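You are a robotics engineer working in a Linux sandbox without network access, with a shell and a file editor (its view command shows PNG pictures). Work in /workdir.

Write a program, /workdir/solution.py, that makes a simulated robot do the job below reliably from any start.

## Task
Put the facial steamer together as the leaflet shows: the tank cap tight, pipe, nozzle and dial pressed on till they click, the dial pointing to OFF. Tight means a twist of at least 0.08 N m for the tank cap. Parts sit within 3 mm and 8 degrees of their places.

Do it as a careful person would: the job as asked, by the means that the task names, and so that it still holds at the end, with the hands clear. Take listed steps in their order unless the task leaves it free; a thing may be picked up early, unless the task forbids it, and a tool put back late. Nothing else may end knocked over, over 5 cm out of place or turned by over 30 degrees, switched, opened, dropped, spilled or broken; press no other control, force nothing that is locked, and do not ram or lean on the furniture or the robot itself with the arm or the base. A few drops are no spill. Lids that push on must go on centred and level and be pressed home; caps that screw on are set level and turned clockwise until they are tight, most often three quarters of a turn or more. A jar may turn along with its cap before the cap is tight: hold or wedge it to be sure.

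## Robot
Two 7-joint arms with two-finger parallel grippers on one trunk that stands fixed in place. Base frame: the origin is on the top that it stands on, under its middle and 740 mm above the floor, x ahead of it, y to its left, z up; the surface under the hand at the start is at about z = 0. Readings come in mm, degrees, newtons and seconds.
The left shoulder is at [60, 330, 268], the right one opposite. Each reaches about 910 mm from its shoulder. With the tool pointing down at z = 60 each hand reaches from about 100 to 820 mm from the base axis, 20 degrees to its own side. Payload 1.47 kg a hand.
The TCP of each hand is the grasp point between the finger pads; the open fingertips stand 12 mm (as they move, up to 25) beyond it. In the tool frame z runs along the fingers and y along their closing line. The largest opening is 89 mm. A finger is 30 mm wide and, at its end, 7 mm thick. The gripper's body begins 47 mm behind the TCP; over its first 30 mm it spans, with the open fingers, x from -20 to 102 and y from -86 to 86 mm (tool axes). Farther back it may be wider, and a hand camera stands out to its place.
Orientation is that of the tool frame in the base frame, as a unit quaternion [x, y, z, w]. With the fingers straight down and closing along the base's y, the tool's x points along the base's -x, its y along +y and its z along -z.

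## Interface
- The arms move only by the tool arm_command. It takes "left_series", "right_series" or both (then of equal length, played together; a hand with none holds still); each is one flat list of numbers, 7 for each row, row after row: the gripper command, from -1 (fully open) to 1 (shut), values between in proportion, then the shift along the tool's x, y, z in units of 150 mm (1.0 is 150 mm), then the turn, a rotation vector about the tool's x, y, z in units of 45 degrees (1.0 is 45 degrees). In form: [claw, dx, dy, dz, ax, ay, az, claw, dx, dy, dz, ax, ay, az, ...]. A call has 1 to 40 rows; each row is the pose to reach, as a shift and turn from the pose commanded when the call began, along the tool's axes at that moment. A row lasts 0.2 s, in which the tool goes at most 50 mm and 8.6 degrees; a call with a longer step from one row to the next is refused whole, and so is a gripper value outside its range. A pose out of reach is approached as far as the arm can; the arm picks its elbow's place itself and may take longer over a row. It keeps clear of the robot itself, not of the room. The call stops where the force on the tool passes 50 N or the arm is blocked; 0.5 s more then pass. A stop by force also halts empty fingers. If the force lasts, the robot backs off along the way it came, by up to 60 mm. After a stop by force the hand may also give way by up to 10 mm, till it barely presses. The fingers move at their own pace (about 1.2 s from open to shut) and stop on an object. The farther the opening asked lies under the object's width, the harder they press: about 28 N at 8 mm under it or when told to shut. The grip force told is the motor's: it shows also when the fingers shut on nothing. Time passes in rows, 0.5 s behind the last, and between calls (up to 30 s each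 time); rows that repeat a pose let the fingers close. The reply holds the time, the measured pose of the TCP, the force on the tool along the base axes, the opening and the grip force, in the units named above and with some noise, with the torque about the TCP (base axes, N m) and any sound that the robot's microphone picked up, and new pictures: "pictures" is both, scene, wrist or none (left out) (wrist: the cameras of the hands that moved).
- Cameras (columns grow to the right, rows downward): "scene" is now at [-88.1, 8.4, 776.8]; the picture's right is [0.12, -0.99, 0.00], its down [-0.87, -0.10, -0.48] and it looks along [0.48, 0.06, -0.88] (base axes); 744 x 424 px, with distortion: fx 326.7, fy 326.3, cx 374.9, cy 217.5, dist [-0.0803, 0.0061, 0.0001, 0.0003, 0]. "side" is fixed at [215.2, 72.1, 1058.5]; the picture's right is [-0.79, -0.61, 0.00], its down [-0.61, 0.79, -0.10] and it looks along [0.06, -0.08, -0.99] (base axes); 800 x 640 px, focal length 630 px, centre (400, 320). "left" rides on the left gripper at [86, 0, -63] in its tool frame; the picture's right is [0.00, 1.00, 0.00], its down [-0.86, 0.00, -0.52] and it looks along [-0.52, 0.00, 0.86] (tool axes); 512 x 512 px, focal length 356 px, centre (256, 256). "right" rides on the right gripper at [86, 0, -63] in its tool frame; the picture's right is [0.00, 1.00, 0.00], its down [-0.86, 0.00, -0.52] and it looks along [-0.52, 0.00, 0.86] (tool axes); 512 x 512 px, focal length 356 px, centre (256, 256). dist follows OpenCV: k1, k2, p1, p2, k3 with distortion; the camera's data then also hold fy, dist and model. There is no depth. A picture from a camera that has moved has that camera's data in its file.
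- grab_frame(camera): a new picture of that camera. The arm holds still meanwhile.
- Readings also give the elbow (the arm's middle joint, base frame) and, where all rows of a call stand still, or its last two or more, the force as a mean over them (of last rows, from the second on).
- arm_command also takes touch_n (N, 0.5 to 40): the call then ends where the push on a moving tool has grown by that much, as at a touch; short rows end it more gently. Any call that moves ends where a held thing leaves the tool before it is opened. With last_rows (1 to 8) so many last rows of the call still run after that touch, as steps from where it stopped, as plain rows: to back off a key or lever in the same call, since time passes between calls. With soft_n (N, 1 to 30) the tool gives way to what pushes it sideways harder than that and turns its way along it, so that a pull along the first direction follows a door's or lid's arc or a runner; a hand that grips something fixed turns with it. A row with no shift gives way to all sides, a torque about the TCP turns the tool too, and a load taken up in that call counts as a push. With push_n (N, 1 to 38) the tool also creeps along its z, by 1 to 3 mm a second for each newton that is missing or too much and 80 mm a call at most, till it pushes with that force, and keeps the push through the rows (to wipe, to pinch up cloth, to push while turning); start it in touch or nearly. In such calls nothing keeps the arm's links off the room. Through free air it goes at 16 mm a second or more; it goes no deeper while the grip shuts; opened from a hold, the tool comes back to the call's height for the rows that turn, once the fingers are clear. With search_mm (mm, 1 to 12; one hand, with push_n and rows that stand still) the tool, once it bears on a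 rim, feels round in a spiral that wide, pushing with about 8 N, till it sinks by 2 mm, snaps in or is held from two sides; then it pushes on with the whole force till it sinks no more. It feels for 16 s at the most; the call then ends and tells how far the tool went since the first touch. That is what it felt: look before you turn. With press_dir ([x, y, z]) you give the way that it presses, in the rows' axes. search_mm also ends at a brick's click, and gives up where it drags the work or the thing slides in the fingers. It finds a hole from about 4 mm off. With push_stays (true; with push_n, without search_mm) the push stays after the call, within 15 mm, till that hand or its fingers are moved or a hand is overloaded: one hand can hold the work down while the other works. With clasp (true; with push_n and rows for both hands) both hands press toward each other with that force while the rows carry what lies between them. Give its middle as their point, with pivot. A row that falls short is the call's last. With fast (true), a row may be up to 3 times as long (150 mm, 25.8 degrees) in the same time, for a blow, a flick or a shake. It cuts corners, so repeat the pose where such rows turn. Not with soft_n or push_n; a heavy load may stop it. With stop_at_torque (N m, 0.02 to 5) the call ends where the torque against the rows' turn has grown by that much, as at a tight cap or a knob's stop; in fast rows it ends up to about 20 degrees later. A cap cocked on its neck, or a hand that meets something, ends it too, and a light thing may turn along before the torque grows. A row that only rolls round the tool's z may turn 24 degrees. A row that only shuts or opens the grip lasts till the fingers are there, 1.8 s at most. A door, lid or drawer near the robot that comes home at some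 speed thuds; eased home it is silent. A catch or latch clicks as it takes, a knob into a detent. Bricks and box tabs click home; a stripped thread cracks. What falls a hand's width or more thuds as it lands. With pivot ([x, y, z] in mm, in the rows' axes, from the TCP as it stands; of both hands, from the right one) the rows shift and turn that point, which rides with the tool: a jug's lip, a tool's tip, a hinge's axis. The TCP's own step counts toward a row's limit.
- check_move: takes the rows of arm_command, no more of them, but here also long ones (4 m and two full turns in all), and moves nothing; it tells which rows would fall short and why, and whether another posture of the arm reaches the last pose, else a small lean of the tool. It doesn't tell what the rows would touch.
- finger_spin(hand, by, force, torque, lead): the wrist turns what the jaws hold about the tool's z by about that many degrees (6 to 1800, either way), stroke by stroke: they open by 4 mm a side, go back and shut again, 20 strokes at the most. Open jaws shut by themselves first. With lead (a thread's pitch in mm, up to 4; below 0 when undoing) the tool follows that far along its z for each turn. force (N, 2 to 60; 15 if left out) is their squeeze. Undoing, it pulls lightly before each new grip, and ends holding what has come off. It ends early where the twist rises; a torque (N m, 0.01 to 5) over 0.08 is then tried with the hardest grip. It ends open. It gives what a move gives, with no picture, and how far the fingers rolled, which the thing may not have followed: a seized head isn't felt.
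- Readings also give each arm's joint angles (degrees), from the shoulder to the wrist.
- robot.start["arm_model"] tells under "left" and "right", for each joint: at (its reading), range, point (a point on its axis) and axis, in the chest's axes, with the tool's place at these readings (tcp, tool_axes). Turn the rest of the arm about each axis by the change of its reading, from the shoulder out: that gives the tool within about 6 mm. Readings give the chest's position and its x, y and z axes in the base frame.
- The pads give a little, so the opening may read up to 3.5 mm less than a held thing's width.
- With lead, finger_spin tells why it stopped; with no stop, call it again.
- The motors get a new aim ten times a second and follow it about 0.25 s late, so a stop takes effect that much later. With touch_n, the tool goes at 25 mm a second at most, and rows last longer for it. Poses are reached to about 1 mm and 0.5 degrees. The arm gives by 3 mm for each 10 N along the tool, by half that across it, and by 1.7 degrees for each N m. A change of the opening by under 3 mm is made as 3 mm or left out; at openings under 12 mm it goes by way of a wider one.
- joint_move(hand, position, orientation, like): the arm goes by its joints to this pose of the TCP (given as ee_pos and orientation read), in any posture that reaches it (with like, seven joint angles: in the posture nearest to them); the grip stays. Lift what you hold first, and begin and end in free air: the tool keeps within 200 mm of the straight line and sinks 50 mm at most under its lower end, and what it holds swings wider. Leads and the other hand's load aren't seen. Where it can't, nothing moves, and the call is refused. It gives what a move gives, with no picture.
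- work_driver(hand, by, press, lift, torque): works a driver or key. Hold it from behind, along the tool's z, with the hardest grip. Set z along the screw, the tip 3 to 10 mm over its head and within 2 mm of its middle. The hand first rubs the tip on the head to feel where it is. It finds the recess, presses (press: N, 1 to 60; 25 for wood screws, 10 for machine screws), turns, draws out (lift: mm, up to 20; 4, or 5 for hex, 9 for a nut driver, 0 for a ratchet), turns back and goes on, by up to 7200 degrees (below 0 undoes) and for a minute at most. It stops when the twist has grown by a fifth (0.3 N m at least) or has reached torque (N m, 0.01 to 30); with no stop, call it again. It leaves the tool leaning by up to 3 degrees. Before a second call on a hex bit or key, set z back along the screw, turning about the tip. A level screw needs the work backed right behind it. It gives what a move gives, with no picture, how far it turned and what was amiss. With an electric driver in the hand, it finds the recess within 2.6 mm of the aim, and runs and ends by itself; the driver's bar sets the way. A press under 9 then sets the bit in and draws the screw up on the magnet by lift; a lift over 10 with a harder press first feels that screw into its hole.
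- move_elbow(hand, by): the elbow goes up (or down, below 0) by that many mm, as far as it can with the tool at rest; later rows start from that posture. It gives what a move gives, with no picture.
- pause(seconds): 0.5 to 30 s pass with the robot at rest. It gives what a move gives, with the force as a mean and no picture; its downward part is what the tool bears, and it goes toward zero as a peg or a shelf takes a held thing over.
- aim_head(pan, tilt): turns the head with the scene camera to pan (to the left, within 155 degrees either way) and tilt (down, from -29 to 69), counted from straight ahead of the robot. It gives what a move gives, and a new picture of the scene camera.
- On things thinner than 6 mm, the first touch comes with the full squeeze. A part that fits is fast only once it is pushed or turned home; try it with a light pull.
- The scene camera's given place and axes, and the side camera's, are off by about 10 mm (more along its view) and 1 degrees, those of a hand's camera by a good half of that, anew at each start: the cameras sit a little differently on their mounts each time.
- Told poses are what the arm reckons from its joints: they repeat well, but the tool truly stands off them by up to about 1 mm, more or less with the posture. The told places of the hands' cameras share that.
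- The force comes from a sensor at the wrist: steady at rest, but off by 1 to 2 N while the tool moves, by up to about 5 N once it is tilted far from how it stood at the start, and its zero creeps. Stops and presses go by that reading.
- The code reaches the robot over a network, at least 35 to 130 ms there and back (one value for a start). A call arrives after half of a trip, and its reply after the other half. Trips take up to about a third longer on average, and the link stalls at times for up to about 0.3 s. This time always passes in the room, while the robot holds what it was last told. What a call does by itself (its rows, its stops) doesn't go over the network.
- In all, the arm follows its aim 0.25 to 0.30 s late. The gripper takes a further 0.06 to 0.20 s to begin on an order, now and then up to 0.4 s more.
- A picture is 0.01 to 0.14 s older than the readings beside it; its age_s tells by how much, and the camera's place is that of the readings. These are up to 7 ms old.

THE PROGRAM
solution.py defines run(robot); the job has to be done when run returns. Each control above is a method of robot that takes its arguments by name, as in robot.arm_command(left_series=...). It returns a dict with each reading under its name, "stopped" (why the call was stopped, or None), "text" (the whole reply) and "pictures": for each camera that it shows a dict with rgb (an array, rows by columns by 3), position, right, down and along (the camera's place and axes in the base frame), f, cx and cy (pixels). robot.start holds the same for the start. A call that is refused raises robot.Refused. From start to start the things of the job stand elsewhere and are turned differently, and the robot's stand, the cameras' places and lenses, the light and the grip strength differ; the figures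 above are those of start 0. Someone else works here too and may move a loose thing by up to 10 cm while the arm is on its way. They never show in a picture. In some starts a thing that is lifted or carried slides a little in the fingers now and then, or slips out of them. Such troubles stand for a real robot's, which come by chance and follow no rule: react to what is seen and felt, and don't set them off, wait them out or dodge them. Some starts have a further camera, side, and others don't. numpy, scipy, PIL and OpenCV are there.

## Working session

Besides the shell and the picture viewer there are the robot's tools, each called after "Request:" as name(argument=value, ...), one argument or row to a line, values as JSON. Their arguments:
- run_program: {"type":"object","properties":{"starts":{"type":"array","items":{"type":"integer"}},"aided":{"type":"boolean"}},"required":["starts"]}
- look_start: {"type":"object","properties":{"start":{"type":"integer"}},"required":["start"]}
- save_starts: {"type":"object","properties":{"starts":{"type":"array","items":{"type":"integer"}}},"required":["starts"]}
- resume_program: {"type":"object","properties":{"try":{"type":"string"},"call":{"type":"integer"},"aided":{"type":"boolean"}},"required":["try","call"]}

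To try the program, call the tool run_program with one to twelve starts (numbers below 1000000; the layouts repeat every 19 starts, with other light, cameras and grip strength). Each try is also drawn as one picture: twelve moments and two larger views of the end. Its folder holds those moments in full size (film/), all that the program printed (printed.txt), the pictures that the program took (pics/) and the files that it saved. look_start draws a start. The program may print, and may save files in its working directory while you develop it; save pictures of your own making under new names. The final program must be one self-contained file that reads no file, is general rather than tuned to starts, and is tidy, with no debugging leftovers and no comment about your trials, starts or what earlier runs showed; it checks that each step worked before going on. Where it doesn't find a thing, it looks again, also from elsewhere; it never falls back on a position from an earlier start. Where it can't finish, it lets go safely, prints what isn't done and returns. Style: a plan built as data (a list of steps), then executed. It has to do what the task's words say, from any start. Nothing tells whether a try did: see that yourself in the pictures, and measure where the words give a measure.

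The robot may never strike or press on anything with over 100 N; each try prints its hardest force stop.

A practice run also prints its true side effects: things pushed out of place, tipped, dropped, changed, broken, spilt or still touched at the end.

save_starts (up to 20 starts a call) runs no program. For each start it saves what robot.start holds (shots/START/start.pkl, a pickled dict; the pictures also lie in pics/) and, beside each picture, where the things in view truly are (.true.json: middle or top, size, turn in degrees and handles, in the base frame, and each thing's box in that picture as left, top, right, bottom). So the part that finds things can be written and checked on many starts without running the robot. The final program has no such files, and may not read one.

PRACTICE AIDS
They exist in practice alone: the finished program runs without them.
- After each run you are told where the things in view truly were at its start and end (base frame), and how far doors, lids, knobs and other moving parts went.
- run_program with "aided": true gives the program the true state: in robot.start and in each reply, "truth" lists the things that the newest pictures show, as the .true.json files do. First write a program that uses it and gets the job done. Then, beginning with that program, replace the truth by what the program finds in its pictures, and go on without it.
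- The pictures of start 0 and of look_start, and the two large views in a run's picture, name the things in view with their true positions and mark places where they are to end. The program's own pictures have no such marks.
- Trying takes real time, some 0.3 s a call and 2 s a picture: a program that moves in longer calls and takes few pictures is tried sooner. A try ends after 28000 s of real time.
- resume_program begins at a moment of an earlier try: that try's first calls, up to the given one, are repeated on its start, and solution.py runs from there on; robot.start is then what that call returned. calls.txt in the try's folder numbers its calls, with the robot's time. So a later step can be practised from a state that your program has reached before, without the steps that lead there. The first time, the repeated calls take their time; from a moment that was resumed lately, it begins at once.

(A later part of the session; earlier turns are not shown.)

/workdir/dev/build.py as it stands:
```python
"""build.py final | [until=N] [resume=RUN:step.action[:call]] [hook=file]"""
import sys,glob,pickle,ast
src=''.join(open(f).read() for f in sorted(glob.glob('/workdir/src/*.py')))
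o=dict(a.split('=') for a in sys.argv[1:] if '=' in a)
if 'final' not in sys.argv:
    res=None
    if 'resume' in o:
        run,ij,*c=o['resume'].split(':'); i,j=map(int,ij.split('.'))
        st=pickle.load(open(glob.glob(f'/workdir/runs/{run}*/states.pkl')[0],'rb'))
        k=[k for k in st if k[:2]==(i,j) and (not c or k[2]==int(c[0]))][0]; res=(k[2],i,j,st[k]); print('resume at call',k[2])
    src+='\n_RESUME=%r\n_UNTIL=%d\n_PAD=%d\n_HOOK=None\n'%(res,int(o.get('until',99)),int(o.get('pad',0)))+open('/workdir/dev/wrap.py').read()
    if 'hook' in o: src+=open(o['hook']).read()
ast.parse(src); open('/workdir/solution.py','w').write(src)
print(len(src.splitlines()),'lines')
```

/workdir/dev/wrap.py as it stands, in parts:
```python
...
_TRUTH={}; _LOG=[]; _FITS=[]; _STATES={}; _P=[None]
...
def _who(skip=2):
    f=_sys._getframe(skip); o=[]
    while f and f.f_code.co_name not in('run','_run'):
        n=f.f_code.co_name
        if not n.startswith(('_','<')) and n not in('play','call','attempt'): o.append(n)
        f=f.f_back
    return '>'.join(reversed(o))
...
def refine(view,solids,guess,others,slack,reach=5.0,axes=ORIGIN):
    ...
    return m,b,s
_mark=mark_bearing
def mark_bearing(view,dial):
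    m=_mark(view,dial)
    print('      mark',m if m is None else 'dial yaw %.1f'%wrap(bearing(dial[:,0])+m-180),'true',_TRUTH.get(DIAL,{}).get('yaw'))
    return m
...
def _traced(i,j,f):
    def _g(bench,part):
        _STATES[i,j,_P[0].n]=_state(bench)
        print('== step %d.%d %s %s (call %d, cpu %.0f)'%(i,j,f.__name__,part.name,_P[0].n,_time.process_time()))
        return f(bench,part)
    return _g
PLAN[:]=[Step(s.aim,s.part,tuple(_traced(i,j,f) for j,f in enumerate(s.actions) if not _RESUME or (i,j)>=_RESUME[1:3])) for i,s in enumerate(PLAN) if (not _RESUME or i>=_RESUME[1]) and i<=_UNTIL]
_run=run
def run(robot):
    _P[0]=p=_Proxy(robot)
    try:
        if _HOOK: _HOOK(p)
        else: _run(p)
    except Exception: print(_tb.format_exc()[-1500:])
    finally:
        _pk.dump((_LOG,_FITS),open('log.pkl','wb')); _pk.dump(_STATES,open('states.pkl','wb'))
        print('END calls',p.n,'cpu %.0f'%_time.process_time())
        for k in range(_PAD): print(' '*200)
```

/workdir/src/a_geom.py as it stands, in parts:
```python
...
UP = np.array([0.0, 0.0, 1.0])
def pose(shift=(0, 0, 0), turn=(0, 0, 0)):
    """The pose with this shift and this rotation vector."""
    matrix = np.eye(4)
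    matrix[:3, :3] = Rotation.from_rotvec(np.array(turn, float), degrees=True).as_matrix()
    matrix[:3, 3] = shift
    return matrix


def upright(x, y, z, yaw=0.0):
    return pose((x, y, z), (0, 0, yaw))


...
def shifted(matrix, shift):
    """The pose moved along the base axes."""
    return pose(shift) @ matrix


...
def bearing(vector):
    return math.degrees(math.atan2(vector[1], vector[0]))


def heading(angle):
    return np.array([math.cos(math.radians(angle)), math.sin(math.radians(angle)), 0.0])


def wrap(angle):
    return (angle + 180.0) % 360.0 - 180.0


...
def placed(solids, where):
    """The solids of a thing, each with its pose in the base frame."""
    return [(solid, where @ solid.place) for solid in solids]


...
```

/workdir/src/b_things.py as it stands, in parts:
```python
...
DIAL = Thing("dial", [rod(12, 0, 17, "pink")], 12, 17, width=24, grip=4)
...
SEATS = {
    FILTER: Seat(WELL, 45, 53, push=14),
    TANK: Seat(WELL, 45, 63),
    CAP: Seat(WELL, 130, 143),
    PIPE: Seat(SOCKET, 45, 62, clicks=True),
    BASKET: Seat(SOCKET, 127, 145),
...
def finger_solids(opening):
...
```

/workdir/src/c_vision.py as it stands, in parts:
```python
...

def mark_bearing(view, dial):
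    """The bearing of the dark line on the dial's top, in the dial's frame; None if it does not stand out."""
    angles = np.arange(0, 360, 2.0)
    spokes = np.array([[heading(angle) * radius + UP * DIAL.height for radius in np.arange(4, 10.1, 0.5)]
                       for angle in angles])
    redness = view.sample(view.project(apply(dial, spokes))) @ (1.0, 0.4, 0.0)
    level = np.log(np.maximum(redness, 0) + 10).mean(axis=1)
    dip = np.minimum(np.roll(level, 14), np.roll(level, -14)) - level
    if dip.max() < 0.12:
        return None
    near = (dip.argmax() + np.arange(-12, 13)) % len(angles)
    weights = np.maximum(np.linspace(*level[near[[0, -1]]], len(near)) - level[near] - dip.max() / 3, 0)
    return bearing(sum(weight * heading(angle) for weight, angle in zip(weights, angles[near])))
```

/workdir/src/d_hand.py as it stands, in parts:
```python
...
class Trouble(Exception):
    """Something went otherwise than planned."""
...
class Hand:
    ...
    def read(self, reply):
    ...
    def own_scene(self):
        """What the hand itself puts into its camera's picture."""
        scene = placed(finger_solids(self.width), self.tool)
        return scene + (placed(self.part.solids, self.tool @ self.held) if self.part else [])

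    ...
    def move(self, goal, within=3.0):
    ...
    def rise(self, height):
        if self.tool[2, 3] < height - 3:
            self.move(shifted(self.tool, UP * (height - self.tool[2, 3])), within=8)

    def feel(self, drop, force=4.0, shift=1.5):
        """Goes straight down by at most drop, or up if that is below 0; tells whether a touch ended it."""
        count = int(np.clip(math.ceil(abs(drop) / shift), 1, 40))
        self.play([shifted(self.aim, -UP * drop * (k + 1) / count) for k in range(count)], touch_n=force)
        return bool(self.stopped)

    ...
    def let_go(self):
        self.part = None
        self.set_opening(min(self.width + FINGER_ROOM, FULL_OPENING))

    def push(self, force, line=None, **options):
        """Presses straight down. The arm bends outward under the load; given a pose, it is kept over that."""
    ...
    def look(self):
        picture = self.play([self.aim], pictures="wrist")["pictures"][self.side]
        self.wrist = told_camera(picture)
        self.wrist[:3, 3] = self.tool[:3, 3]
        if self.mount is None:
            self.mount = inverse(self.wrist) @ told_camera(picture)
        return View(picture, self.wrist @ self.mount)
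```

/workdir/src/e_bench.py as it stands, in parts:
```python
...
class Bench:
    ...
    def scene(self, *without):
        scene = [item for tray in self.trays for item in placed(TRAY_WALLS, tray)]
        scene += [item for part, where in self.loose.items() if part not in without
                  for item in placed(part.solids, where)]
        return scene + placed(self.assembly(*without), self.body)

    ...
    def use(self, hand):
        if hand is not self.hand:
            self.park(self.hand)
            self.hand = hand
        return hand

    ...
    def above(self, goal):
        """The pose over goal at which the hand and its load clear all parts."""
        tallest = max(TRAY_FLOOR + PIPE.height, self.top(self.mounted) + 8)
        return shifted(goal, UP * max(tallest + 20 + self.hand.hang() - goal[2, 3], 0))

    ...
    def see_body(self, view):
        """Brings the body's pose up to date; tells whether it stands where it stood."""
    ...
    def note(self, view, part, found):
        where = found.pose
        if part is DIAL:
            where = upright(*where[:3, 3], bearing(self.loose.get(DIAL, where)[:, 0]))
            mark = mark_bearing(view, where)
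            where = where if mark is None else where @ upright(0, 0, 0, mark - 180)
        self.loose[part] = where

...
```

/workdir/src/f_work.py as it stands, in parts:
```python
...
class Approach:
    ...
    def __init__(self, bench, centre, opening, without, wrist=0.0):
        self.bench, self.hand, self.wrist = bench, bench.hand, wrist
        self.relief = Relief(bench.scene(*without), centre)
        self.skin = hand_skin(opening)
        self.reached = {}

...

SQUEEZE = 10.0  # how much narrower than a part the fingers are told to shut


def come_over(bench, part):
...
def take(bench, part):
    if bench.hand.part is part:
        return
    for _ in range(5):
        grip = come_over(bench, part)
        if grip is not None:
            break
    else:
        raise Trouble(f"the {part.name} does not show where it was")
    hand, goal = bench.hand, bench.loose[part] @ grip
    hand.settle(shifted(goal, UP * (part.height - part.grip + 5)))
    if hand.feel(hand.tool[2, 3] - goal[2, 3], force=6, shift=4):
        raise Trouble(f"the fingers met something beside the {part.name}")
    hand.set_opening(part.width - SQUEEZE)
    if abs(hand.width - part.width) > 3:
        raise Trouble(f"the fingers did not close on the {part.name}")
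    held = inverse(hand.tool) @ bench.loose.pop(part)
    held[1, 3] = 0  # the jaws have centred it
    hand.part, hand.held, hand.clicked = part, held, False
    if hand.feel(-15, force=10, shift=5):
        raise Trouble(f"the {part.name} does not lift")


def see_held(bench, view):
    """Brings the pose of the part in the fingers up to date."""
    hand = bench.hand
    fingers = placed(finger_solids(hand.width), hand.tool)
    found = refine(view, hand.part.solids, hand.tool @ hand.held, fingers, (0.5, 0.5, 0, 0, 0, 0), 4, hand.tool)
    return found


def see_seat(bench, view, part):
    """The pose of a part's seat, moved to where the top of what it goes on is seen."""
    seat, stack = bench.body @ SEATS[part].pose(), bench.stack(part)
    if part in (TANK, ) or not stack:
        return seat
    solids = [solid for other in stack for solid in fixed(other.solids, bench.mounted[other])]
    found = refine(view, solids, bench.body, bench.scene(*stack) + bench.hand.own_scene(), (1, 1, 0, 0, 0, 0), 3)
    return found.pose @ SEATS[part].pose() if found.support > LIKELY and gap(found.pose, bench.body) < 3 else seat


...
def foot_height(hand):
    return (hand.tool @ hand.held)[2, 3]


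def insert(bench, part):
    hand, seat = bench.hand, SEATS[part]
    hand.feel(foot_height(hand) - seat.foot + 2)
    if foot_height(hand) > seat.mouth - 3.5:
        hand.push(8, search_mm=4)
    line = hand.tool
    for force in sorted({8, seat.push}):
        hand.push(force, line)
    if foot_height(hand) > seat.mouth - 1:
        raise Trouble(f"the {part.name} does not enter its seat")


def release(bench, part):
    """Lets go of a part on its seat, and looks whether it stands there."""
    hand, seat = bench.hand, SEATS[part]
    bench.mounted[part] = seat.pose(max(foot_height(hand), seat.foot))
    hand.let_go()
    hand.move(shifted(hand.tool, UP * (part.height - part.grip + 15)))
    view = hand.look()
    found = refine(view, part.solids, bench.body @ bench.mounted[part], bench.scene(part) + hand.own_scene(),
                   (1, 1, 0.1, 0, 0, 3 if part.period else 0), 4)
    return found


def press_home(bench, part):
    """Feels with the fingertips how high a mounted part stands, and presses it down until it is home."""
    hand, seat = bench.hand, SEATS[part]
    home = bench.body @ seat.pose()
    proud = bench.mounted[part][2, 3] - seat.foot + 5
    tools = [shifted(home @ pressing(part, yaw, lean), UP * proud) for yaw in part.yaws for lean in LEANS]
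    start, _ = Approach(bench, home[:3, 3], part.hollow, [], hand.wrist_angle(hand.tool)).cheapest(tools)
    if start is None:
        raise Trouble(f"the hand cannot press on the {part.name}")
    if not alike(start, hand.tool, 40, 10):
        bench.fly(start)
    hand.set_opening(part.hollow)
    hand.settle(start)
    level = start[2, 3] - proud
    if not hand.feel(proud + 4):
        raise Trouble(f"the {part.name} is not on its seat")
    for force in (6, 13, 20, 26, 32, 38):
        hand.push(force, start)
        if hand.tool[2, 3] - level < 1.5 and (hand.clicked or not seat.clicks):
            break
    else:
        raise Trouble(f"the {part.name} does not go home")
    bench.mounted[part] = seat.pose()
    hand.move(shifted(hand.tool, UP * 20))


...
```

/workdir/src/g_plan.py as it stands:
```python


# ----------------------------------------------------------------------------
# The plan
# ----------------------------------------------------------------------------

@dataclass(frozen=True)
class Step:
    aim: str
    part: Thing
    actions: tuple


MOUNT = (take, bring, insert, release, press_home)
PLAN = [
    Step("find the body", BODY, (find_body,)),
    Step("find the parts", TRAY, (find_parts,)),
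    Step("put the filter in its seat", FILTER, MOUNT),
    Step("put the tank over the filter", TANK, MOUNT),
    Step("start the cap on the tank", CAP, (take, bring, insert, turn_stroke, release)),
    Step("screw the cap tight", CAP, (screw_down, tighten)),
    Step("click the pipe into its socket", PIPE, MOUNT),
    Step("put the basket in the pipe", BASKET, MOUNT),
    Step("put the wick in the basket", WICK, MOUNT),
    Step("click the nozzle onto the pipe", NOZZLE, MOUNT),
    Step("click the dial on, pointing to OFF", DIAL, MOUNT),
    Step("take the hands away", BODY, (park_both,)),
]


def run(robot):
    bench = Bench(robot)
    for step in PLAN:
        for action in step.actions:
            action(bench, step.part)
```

View /workdir/runs/019_start3/film.png

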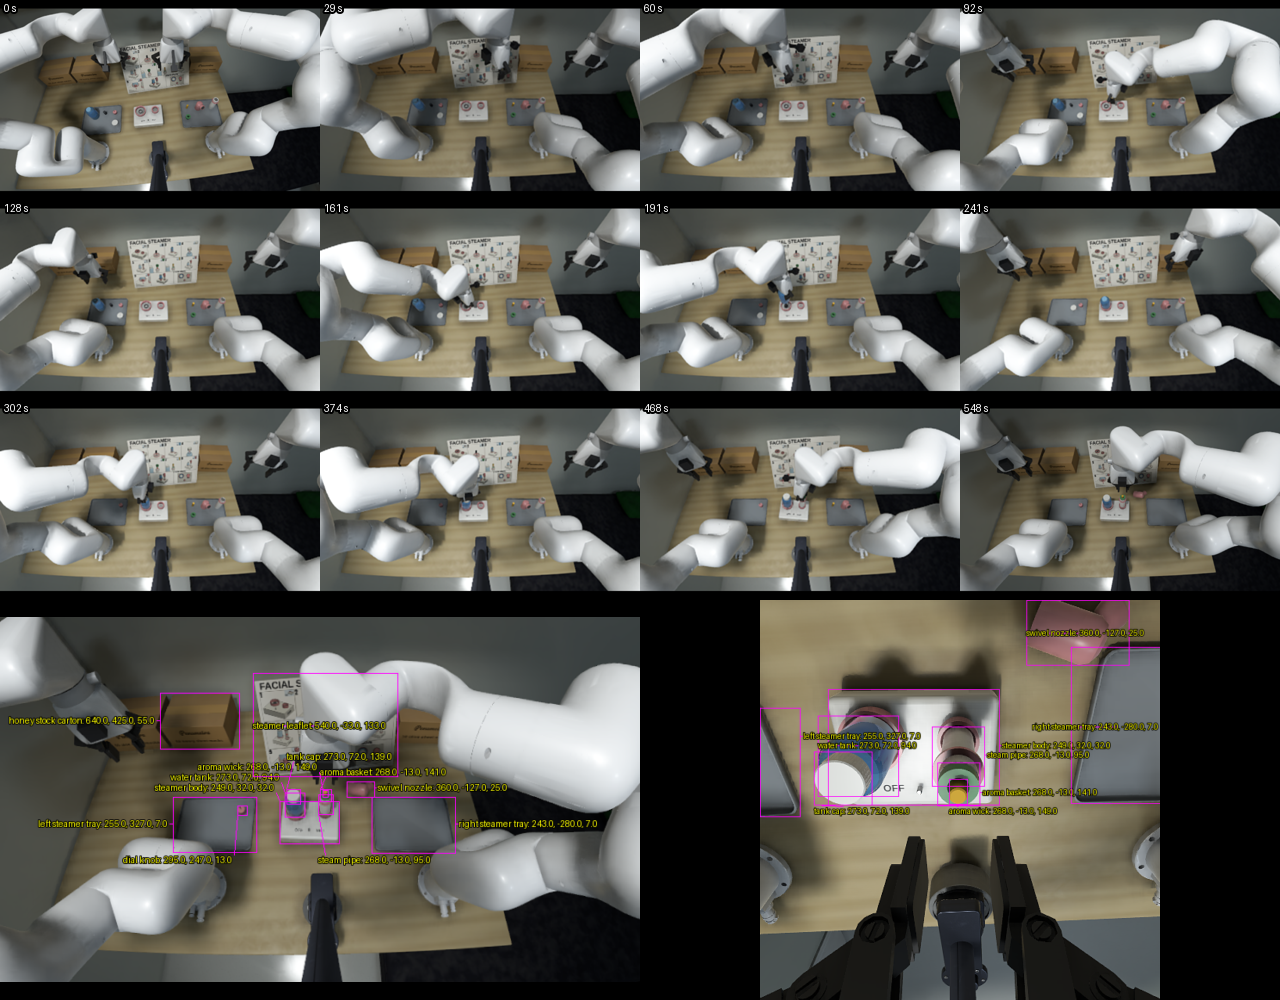

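```bash
cd /workdir
python - <<'E'
p='src/f_work.py'; s=open(p).read()
a=s.index("def see_held"); b=s.index("def see_seat")
s=s[:a]+'''def see_held(bench, view):
    """Brings the pose of the part in the fingers up to date: it may have slid or swung between the pads."""
    hand = bench.hand
    part, where = hand.part, hand.tool @ hand.held
    fingers = placed(finger_solids(hand.width), hand.tool)
    still = refine(view, part.solids, where, fingers, (0.5, 0.5, 0, 0, 0, 0), 4)
    if part is DIAL:
        hand.held = hand.held @ upright(0, 0, 0, mark_offset(view, still.pose) or 0)


'''+s[b:]
a=s.index("def insert"); b=s.index("def press_home")
s=s[:a]+'''def insert(bench, part):
    """Lowers the held part into its seat; where it meets the rim, it is lifted and tried a little to the side."""
    hand, seat, start = bench.hand, SEATS[part], bench.hand.aim
    for k, radius in enumerate(FEEL_RADII):
        if radius:
            hand.move(shifted(start, heading(137.5 * k) * radius))
        hand.feel(foot_height(hand) - seat.foot + 2, force=3)
        line = hand.tool
        for force in sorted({6, seat.push}):
            if force == 6 or foot_height(hand) < seat.mouth - 0.5:
                hand.push(force, line)
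        if foot_height(hand) < seat.mouth - 1.2:
            return
    hand.move(start)
    raise Trouble(f"the {part.name} does not enter its seat")


def release(bench, part):
    """Lets go of a part on its seat, and looks whether it stands there."""
    hand, seat = bench.hand, SEATS[part]
    bench.mounted[part] = seat.pose(max(foot_height(hand), seat.foot))
    hand.let_go()
    hand.move(shifted(hand.tool, UP * (part.height - part.grip + 15)))
    view = hand.look()
    if not bench.see_body(view):
        raise Trouble("the body has moved")
    found = refine(view, part.solids, bench.body @ bench.mounted[part], bench.scene(part) + hand.own_scene(),
                   (1, 1, 0.1, 0, 0, 3 if part.period else 0), 4)
    if part is DIAL:
        mark_offset(view, found.pose)


'''+s[b:]
s=s.replace('''are told to shut
''','''are told to shut
FEEL_RADII = (0, 0.4, 0.7, 0.9, 1.1, 1.3, 1.5, 1.7, 1.9)
''')
s=s.replace('''        raise Trouble(f"the {part.name} does not lift")''','''        bench.loose[part] = goal @ held
        hand.let_go()
        raise Trouble(f"the {part.name} does not lift")''')
open(p,'w').write(s)

p='src/c_vision.py'; s=open(p).read()
s=s.replace('''def mark_bearing(view, dial):
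    """The bearing of the dark line on the dial's top, in the dial's frame; None if it does not stand out."""''','''def mark_offset(view, dial):
    """By how much the dark line on the dial's top is turned from the dial's -x; None if it does not stand out."""''')
s=s.replace("    return bearing(sum(weight * heading(angle)","    return bearing(-sum(weight * heading(angle)")
open(p,'w').write(s)
p='src/e_bench.py'; s=open(p).read()
s=s.replace('''            mark = mark_bearing(view, where)
            where = where if mark is None else where @ upright(0, 0, 0, mark - 180)
''','''            where = where @ upright(0, 0, 0, mark_offset(view, where) or 0)
''')
open(p,'w').write(s)
p='dev/wrap.py'; s=open(p).read()
s=s.replace("mark_bearing","mark_offset").replace("+m-180)","+m)")
s=s.replace("not in('play','call','attempt')","not in('play','call','carry_out')")
s=s.replace("        return f(bench,part)\n","        if _TRUTH.get(part): print('      truth',_TRUTH[part]['centre'],_TRUTH[part]['yaw'],_TRUTH[part]['tilt'],_TRUTH[part]['foot_top_z'])\n        return f(bench,part)\n")
s=s.replace("        for k in range(_PAD): print(' '*200)\n","        for k in range(_PAD): print()\n        if _PAD: print('TROUBLES',_TROUBLES)\n")
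s+='''_TROUBLES=[]
def _tinit(self,*a):
    Exception.__init__(self,*a); _TROUBLES.append((_P[0].n,a[0])); print('!! TROUBLE',a[0])
Trouble.__init__=_tinit
'''
open(p,'w').write(s)

p='src/g_plan.py'; s=open(p).read()
s=s[:s.index("def run(robot)")]+'''ATTEMPTS = 3


def back_off(bench, step):
    """After trouble: takes the hand up and away, and makes no claim about a part that is not known to be home."""
    hand, part = bench.hand, step.part
    if take in step.actions and part in bench.mounted:
        bench.loose[part] = bench.body @ bench.mounted.pop(part)
    elif take not in step.actions and hand.part:
        hand.let_go()
    hand.rise(bench.above(hand.tool)[2, 3])


def carry_out(bench, step):
    for _ in range(ATTEMPTS):
        try:
            for action in step.actions:
                action(bench, step.part)
            return True
        except Trouble as trouble:
            print(f"Trying to {step.aim}: {trouble}.")
            back_off(bench, step)
    return False


def run(robot):
    bench = Bench(robot)
    for number, step in enumerate(PLAN):
        if not carry_out(bench, step):
            print("Not done: " + "; ".join(left.aim for left in PLAN[number:]) + ".")
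            return
    print("The steamer is put together.")
'''
open(p,'w').write(s)
E
python dev/build.py resume=019:9.0
```

```text
resume at call 349
1566 lines
```

Request:
resume_program(
  try="019_start3",
  call=349,
  aided=true,
)

```text
start 3: the program ran to its end; ended at 693 s after 122 calls; force stops 0; side effects: none; picture: runs/020_start3/film.png
truly, at the start (base frame, mm): steamer body middle [246.0, 41.0, 32.0], turned -90.0 degrees; charcoal filter middle [295.0, 307.0, 19.0], turned -90.0 degrees; water tank middle [285.0, 372.0, 53.0], turned -90.0 degrees; aroma basket middle [216.0, -193.0, 18.0], turned -92.0 degrees; aroma wick middle [286.0, -201.0, 23.0], turned -92.0 degrees; tank cap middle [225.0, 242.0, 13.0], turned -90.0 degrees; steam pipe middle [275.0, -356.0, 54.0], turned -92.0 degrees; swivel nozzle middle [270.0, -273.0, 41.0], turned -72.0 degrees; dial knob middle [295.0, 247.0, 13.0], turned -150.0 degrees; steamer leaflet middle [540.0, -33.0, 133.0], turned -85.0 degrees; left steamer tray middle [255.0, 327.0, 7.0], turned -90.0 degrees; right steamer tray middle [243.0, -279.0, 7.0], turned -92.0 degrees; honey stock carton middle [640.0, 425.0, 55.0], turned -91.0 degrees
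truly, at the end (base frame, mm): steamer body middle [249.0, 32.0, 32.0], turned -93.0 degrees; water tank middle [273.0, 72.0, 94.0], turned -161.0 degrees; aroma basket middle [268.0, -13.0, 141.0], turned -70.0 degrees; aroma wick middle [268.0, -13.0, 149.0], turned -64.0 degrees; tank cap middle [273.0, 72.0, 139.0], turned 21.0 degrees; steam pipe middle [268.0, -13.0, 95.0], turned -36.0 degrees; swivel nozzle middle [258.0, -13.0, 169.0], turned -92.0 degrees; dial knob middle [212.0, 34.0, 54.0], turned -96.0 degrees; left steamer tray middle [255.0, 327.0, 7.0], turned -90.0 degrees; right steamer tray middle [243.0, -279.0, 7.0], turned -92.0 degrees; honey stock carton middle [640.0, 425.0, 55.0], turned -91.0 degrees; olive stock carton middle [640.0, -380.0, 55.0], turned -92.0 degrees
0.77 at[248.7  32.   -0.6] moved[ 0.3  0.1 -0.6] err[-0.3  0.  -0.6] -0.0
      fit dial release 0.98/1.00 at[211.7  34.   45.6] moved[-0.1  0.  -0. ] err[ 0.7 -0.  -0.4] 3.0
      mark dial yaw -93.4 true -96.0
== step 10.4 press_home dial (call 454, cpu 9)
      truth [211.0, 34.0, 55.0] -96.0 0 [46.0, 63.0]
   check press_home>cheapest>in_reach>reaches left hand would fall short: row 5, 6, 7 (row 5: the arm would meet the robot's body; short by 0.0 mm and 8.0 d
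   check press_home>cheapest>in_reach>reaches left hand would fall short: row 8 (row 8: joint 2, 7 at its end (1 is at the shoulder); short by 61.0 mm and 1
458 t662 l press_home>fly>rise>move [201.7  32.4 255.1] yaw-169 j7 97 F[ 0.6 -0.7  0.2] T[0.09, 0.09, 0.03] w36.7  
459 t667 l press_home>fly>move [214.   31.7 254.9] yaw56 j7 -39 F[ 0.2 -0.5 -0.1] T[0.09, 0.02, 0.0] w36.7  
460 t670 l press_home>fly>move [219.7  31.6 255.7] yaw-18 j7 -96 F[ 0.4 -0.8  0.1] T[0.13, 0.04, 0.01] w36.7  
461 t672 l press_home>set_opening [219.8  31.7 254.9] yaw-18 j7 -96 F[ 0.3 -0.7 -0.1] T[0.1, 0.05, 0.01] w0.0  
462 t674 l press_home>settle>move [219.2  32.1  95. ] yaw-18 j7 -85 F[ 0.3 -0.4  0.4] T[0.07, 0.05, 0.0] w0.0  
463 t675 l press_home>feel [219.5  31.7  90.6] yaw-18 j7 -85 F[ 0.2 -0.4  1. ] T[0.08, 0.06, 0.0] w0.0  ["stopped in row 5 (left hand): the force on the tool changed by as much as was asked; the commanded pose now lies on the row's line"]
464 t677 l press_home>push [219.8  31.2  90.5] yaw-18 j7 -85 F[0.1 1.7 6. ] T[0.19, 0.11, -0.01] w0.0 {'push_n': 6} 
465 t679 l press_home>push [219.7  31.4  90.3] yaw-18 j7 -85 F[ 1.4  1.6 13. ] T[0.14, 0.16, -0.03] w0.0 {'push_n': 13} 
466 t681 l press_home>push [219.5  31.6  90.1] yaw-18 j7 -84 F[ 2.2  1.1 20.2] T[0.22, 0.13, -0.01] w0.0 {'push_n': 20} 
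467 t683 l press_home>push [219.6  31.8  89.3] yaw-18 j7 -85 F[ 1.6  1.8 26.4] T[0.24, 0.25, -0.02] w0.0 {'push_n': 26} ['heard: snap']
468 t684 l press_home>move [218.7  32.1 110.7] yaw-18 j7 -87 F[ 0.5 -0.6 -0.2] T[0.09, 0.04, 0.0] w0.0  
== step 11.0 park_both body (call 468, cpu 10)
      truth [249.0, 32.0, 32.0] -93.0 0 [0.0, 63.0]
469 t686 l park_both>rise>move [218.4  31.2 329.5] yaw-18 j7 -99 F[ 0.4 -0.6 -0.2] T[0.1, 0.05, 0.0] w0.0  
470 t691 l park_both>park>move [339.8 300.2 330.9] yaw-231 j7 -11 F[ 0.1 -0.8  0. ] T[0.12, 0.0, -0.01] w0.0  
471 t693 l park_both>park>move [296.7 425.4 330.6] yaw-158 j7 36 F[ 0.1 -0.6 -0.2] T[0.1, 0.0, 0.0] w0.0  
The steamer is put together.
END calls 471 cpu 10
```

```bash
cd /workdir && ls && ls runs | tail -30 && wc -l src/*
```

```text
dev
pics
runs
shots
solution.py
src
start0
002_start0
003_start0
004_start0
004_start14
004_start2
005_start14
006_start10
006_start13
006_start16
006_start3
007_start10
008_start3
009_start3
010_start3
011_start3
012_start3
013_start3
014_start3
015_start3
016_start3
017_start3
018_start3
019_start3
020_start3
  206 src/a_geom.py
  135 src/b_things.py
  282 src/c_vision.py
  172 src/d_hand.py
  202 src/e_bench.py
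  393 src/f_work.py
   62 src/g_plan.py
 1452 total
```

```bash
cd /workdir && cat src/a_geom.py src/b_things.py
```

```text
import copy
import math
from dataclasses import dataclass

import cv2
import numpy as np
from scipy.ndimage import map_coordinates
from scipy.optimize import least_squares
from scipy.spatial.transform import Rotation


# ----------------------------------------------------------------------------
# Poses: 4 x 4 matrices, in mm and degrees
# ----------------------------------------------------------------------------

ORIGIN = np.eye(4)
UP = np.array([0.0, 0.0, 1.0])


def pose(shift=(0, 0, 0), turn=(0, 0, 0)):
    """The pose with this shift and this rotation vector."""
    matrix = np.eye(4)
    matrix[:3, :3] = Rotation.from_rotvec(np.array(turn, float), degrees=True).as_matrix()
    matrix[:3, 3] = shift
    return matrix


def upright(x, y, z, yaw=0.0):
    return pose((x, y, z), (0, 0, yaw))


def inverse(matrix):
    return np.linalg.inv(matrix)


def apply(matrix, points):
    return np.asarray(points, float) @ matrix[:3, :3].T + matrix[:3, 3]


def shifted(matrix, shift):
    """The pose moved along the base axes."""
    return pose(shift) @ matrix


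def turn_of(matrix):
    return Rotation.from_matrix(matrix[:3, :3]).as_rotvec(degrees=True)


def bearing(vector):
    return math.degrees(math.atan2(vector[1], vector[0]))


def heading(angle):
    return np.array([math.cos(math.radians(angle)), math.sin(math.radians(angle)), 0.0])


def wrap(angle):
    return (angle + 180.0) % 360.0 - 180.0


def tilt_of(matrix):
    """How far the pose's z axis leans from straight up."""
    return math.degrees(math.acos(np.clip(matrix[2, 2], -1, 1)))


def gap(a, b):
    """The level distance between two poses."""
    return float(np.linalg.norm(a[:2, 3] - b[:2, 3]))


def alike(a, b, shift, turn=360.0):
    change = inverse(a) @ b
    return np.linalg.norm(change[:3, 3]) < shift and np.linalg.norm(turn_of(change)) < turn


# ----------------------------------------------------------------------------
# Solids
# ----------------------------------------------------------------------------

class Turned:
    """A solid of revolution about its z axis, from a list of (radius, height) corners.

    trust tells how well its edges in a picture agree with these measures.
    """

    def __init__(self, corners, tint, place=ORIGIN, trust=1.0):
        self.corners, self.tint, self.place, self.trust = np.array(corners, float), tint, place, trust

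    def hit(self, eye, rays):
        """For each ray, the depth of the first face that it meets."""
        (r0, z0), (r1, z1) = self.corners[:-1].T, self.corners[1:].T
        flat = z0 == z1
        rise = np.where(flat, 1.0, z1 - z0)
        slope = (r1 - r0) / rise
        dx, dy, dz = (rays[:, [k]] for k in range(3))
        start, growth = r0 + slope * (eye[2] - z0), slope * dz
        a = dx * dx + dy * dy - growth * growth
        b = eye[0] * dx + eye[1] * dy - start * growth
        c = eye[0] ** 2 + eye[1] ** 2 - start * start
        with np.errstate(invalid="ignore", divide="ignore"):
            root = np.sqrt(b * b - a * c)
            depth = np.full(a.shape, np.inf)
            for t in ((-b - root) / a, (-b + root) / a):
                share = (eye[2] + t * dz - z0) / rise
                depth = np.where((share >= 0) & (share <= 1) & (t > 0) & (t < depth), t, depth)
            t = (z0 - eye[2]) / dz
            radius = np.hypot(eye[0] + t * dx, eye[1] + t * dy)
            on_ring = (radius >= np.minimum(r0, r1)) & (radius <= np.maximum(r0, r1)) & (t > 0)
        return np.where(flat, np.where(on_ring, t, np.inf), depth).min(axis=1)

    def lines(self, eye, spacing):
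        """Points and directions along the rims and along the flanks as seen from the eye."""
        pieces = [circle(radius, height, spacing) for radius, height in self.corners if radius > 0]
        for (r0, z0), (r1, z1) in zip(self.corners[:-1], self.corners[1:]):
            if z0 == z1:
                continue
            cosine = (r0 + (r1 - r0) / (z1 - z0) * (eye[2] - z0)) / max(math.hypot(*eye[:2]), 1e-6)
            if abs(cosine) < 1:
                for sign in (-1, 1):
                    out = heading(bearing(eye) + sign * math.degrees(math.acos(cosine)))
                    pieces.append(segment(out * r0 + UP * z0, out * r1 + UP * z1, spacing))
        return map(np.vstack, zip(*pieces))


class Box:
    """A block between two opposite corners."""

    def __init__(self, low, high, tint="", trust=0.0):
        self.low, self.high = np.minimum(low, high).astype(float), np.maximum(low, high).astype(float)
        self.tint, self.place, self.trust = tint, ORIGIN, trust

    def hit(self, eye, rays):
        with np.errstate(invalid="ignore", divide="ignore"):
            t0, t1 = (self.low - eye) / rays, (self.high - eye) / rays
        near, far = np.minimum(t0, t1).max(axis=1), np.maximum(t0, t1).min(axis=1)
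        return np.where((near <= far) & (near > 0), near, np.inf)

    def lines(self, eye, spacing):
        corners = [np.where(np.array([k & 1, k & 2, k & 4]) > 0, self.high, self.low) for k in range(8)]
        pieces = [segment(corners[k], corners[k | bit], spacing)
                  for k in range(8) for bit in (1, 2, 4) if not k & bit]
        return map(np.vstack, zip(*pieces))

    def skin(self, spacing):
        """Points spread over the faces."""
        axes = [np.linspace(a, b, math.ceil((b - a) / spacing) + 1) for a, b in zip(self.low, self.high)]
        points = np.stack(np.meshgrid(*axes), axis=-1).reshape(-1, 3)
        return points[((points == self.low) | (points == self.high)).any(axis=1)]


def segment(start, end, spacing):
    """Evenly spread points between two points, with the direction at each."""
    length = np.linalg.norm(end - start)
    count = max(1, round(length / spacing))
    share = (np.arange(count)[:, None] + 0.5) / count
    return start + share * (end - start), np.tile((end - start) / length, (count, 1))


def circle(radius, height, spacing):
    """Evenly spread points round a level circle, with the direction at each."""
    angle = np.linspace(0, 2 * math.pi, max(12, round(2 * math.pi * radius / spacing)), endpoint=False)
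    cos, sin = np.cos(angle), np.sin(angle)
    return np.c_[radius * cos, radius * sin, np.full(len(angle), height)], np.c_[-sin, cos, 0 * cos]


def placed(solids, where):
    """The solids of a thing, each with its pose in the base frame."""
    return [(solid, where @ solid.place) for solid in solids]


def fixed(solids, where):
    """Copies of solids that are fixed to another thing at this pose."""
    copies = [copy.copy(solid) for solid in solids]
    for solid in copies:
        solid.place = where @ solid.place
    return copies


def cast(scene, eye, rays):
    """For each ray, the depth and the tint of what it meets first in the scene."""
    depth, tint = np.full(len(rays), np.inf), np.full(len(rays), "", dtype="U8")
    for solid, where in scene:
        back = inverse(where)
        found = solid.hit(apply(back, eye), rays @ back[:3, :3].T)
        nearer = found < depth
        depth[nearer], tint[nearer] = found[nearer], solid.tint
    return depth, tint


class Relief:
    """The heights of a scene round a point, to tell how much room a hand has on its way down."""
    CELL, CELLS, MARGINS, SKY = 2.0, 171, 6, 1e5

    def __init__(self, scene, centre):
        self.corner = centre[:2] - self.CELL * (self.CELLS // 2)
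        ground = self.corner + self.CELL * np.indices((self.CELLS, self.CELLS)).reshape(2, -1).T
        rays = np.c_[(ground - centre[:2]) / self.SKY, -np.ones(len(ground))]
        depth = cast(scene, np.r_[centre[:2], self.SKY], rays)[0]
        heights = np.maximum(self.SKY - depth, 0).reshape(self.CELLS, -1).astype(np.float32)
        self.widened = [cv2.dilate(heights, cv2.getStructuringElement(cv2.MORPH_ELLIPSE, (2 * k + 3,) * 2))
                        for k in range(self.MARGINS)]

    def room(self, points):
        """How far the points could stray sideways and still be above everything."""
        cells = np.clip(np.round((points[:, :2] - self.corner) / self.CELL), 0, self.CELLS - 1).astype(int)
        return self.CELL * sum((points[:, 2] > heights[tuple(cells.T)] + 1).all() for heights in self.widened)


# ----------------------------------------------------------------------------
# The things of the job. Each has its origin under its middle, on its own axis.
# ----------------------------------------------------------------------------

@dataclass(frozen=True, eq=False)
class Thing:
    name: str
    solids: list
    radius: float           # of the circle round its footprint
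    height: float
    period: float = 0.0     # the turn after which it looks the same; 0 for a round thing
    grain: float = 1.5      # how finely a picture has to be scanned for it
    width: float = 0.0      # between the fingers
    grip: float = 0.0       # the height of the fingertips on it
    yaws: tuple = tuple(range(0, 360, 15))  # of the hand on it
    hollow: float = 0.0     # the opening with which the fingertips press on its top


def ring(outer, inner, low, high, tint, at=(0, 0, 0), bevel=2.0):
    corners = [(outer, low), (outer, high), (inner + bevel, high), (inner, high - bevel), (inner, low)]
    return Turned(corners, tint, pose(at))


def rod(radius, low, high, tint, at=(0, 0, 0), trust=1.0):
    return Turned([(0, low), (radius, low), (radius, high), (0, high)], tint, pose(at), trust)


TRAY_FLOOR = 4.0
DECK = 45.0
WELL, SOCKET, SHAFT = (-42, 22, 0), (44, 22, 0), (0, -37, 0)

TRAY_WALLS = [Box((-120, side * 85, 0), (120, side * 90, 14)) for side in (-1, 1)] + \
             [Box((side * 115, -90, 0), (side * 120, 90, 14)) for side in (-1, 1)]
TRAY = Thing("tray", [Box((-119, -89, 2), (119, 89, 13), "grey", 0.2)], 150, 14, period=180)
BODY = Thing("body", [
    Box((-85, -62.5, 0), (85, 62.5, DECK), "white", 0.1),
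    ring(31.5, 26.4, DECK, 63, "pink", WELL),
    ring(11.5, 8.3, DECK, 53, "dark", WELL, bevel=1.5),
    ring(21, 15.3, DECK, 62, "pink", SOCKET),
    rod(3, DECK, 56, "white", SHAFT, trust=0.3),
], 106, 63, period=360, grain=4)
FILTER = Thing("filter", [Turned([(0, 0), (6, 0), (8, 2), (8, 30), (0, 30)], "dark")], 8, 30, width=16, grip=19.5)
TANK = Thing("tank", [
    Turned([(0, 0), (26, 0), (26, 76), (14, 85), (14, 98), (0, 98)], "blue"),
], 26, 98, grain=2, width=52, grip=50)
CAP = Thing("cap", [Turned([(0, 0), (17.9, 0), (17.9, 16), (17, 17), (0, 17)], "white")], 18, 17, width=36, grip=5.5)
PIPE = Thing("pipe", [
    ring(15, 10, 0, 100, "white"),
    Turned([(15, 82), (20, 82), (20, 86), (15, 86)], "pink"),
], 20, 100, width=30, grip=87, hollow=14)
BASKET = Thing("basket", [
    Turned([(0, 0), (9.6, 0), (9.6, 18), (14.5, 18), (14.5, 28), (8, 28), (6, 26), (6, 3), (0, 3)], "green"),
], 14.5, 28, width=29, grip=19.5)
WICK = Thing("wick", [Turned([(0, 0), (4.3, 0), (5.8, 1.5), (5.8, 37), (0, 37)], "yellow")], 6, 37, width=12, grip=26.5)
NOZZLE = Thing("nozzle", [
    Turned([(0, 0), (20, 0), (20, 53), (17.5, 59.5), (11, 64.3), (0, 66)], "pink"),
    Turned([(12.1, 0), (13.9, 34.8), (0, 34.8)], "pink", pose((0, 0, 47.5), (68.3, 0, 0))),
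], 20, 66, period=360, grain=2, width=40, grip=25, yaws=(90, 270))
DIAL = Thing("dial", [rod(12, 0, 17, "pink")], 12, 17, width=24, grip=4)
PARTS = [TANK, NOZZLE, PIPE, BASKET, DIAL, WICK, FILTER, CAP]  # the most telling looks first


@dataclass(frozen=True)
class Seat:
    """Where a part belongs on the body."""
    spot: tuple
    foot: float             # the height of its underside when it is home
    mouth: float            # the height at which it begins to enter
    push: float = 8.0       # the push with which it is set on
    clicks: bool = False
    aimed: bool = False     # whether it has to point the way that the body does

    def pose(self, foot=None):
        return upright(*self.spot[:2], self.foot if foot is None else foot)


SEATS = {
    FILTER: Seat(WELL, 45, 53, push=14),
    TANK: Seat(WELL, 45, 63),
    CAP: Seat(WELL, 130, 143),
    PIPE: Seat(SOCKET, 45, 62, clicks=True),
    BASKET: Seat(SOCKET, 127, 145),
    WICK: Seat(SOCKET, 130, 155),
    NOZZLE: Seat(SOCKET, 131, 145, clicks=True, aimed=True),
    DIAL: Seat(SHAFT, 45, 56, clicks=True, aimed=True),
}


# ----------------------------------------------------------------------------
# The gripper, in the tool frame
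# ----------------------------------------------------------------------------

FULL_OPENING = 88.8
FINGER_HALF_WIDTH = 15.0
HAND_BODY = [
    Box((-27, -52, -44), (27, 52, -80)),
    Box((-38, -52, -80), (38, 52, -150)),
    Box((-56, -18, -82), (-38, 18, -118)),
    Box((-38, -54, -150), (38, 54, -200)),
    Box((70, -24, -56), (108, 24, -100)),
    Box((38, -15, -95), (100, 15, -130)),
]


def fingertip(opening):
    """How far the fingertips stand beyond the TCP."""
    return float(np.interp(opening, (0, 12, 24, 36, 52, 70, 89), (24.4, 25.3, 25.2, 24.6, 22.7, 18.5, 12.3)))


def finger_solids(opening):
    tip, inner, half = fingertip(opening), opening / 2, FINGER_HALF_WIDTH
    return [box for side in (-1, 1) for box in (
        Box((-half, side * inner, tip), (half, side * (inner + 7), tip - 12)),
        Box((-half, side * inner, tip - 12), (half, side * (inner + 13), tip - 55)),
        Box((-11, side * (inner + 5), tip - 30), (11, side * (inner + 30), tip - 55)),
        Box((-11, side * inner, tip - 55), (11, side * (0.7 * inner + 54), tip - 100)),
    )]


def hand_skin(opening):
    return np.vstack([box.skin(4.0) for box in HAND_BODY + finger_solids(opening)])


def gripping(part, yaw, lean):
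    """The tool's pose on a part that it holds, in the part's frame."""
    height = part.grip + FINGER_HALF_WIDTH * abs(math.sin(math.radians(lean)))
    return upright(0, 0, height, yaw) @ pose(turn=(0, 180 + lean, 0)) @ pose((0, 0, -fingertip(part.width)))


def pressing(part, yaw, lean):
    """The tool's pose, in the part's frame, with the lowest edge of its fingertips on the middle of the part's top."""
    edge = (FINGER_HALF_WIDTH * np.sign(lean), 0, -fingertip(part.hollow))
    return upright(0, 0, part.height, yaw) @ pose(turn=(0, 180 + lean, 0)) @ pose(edge)
```

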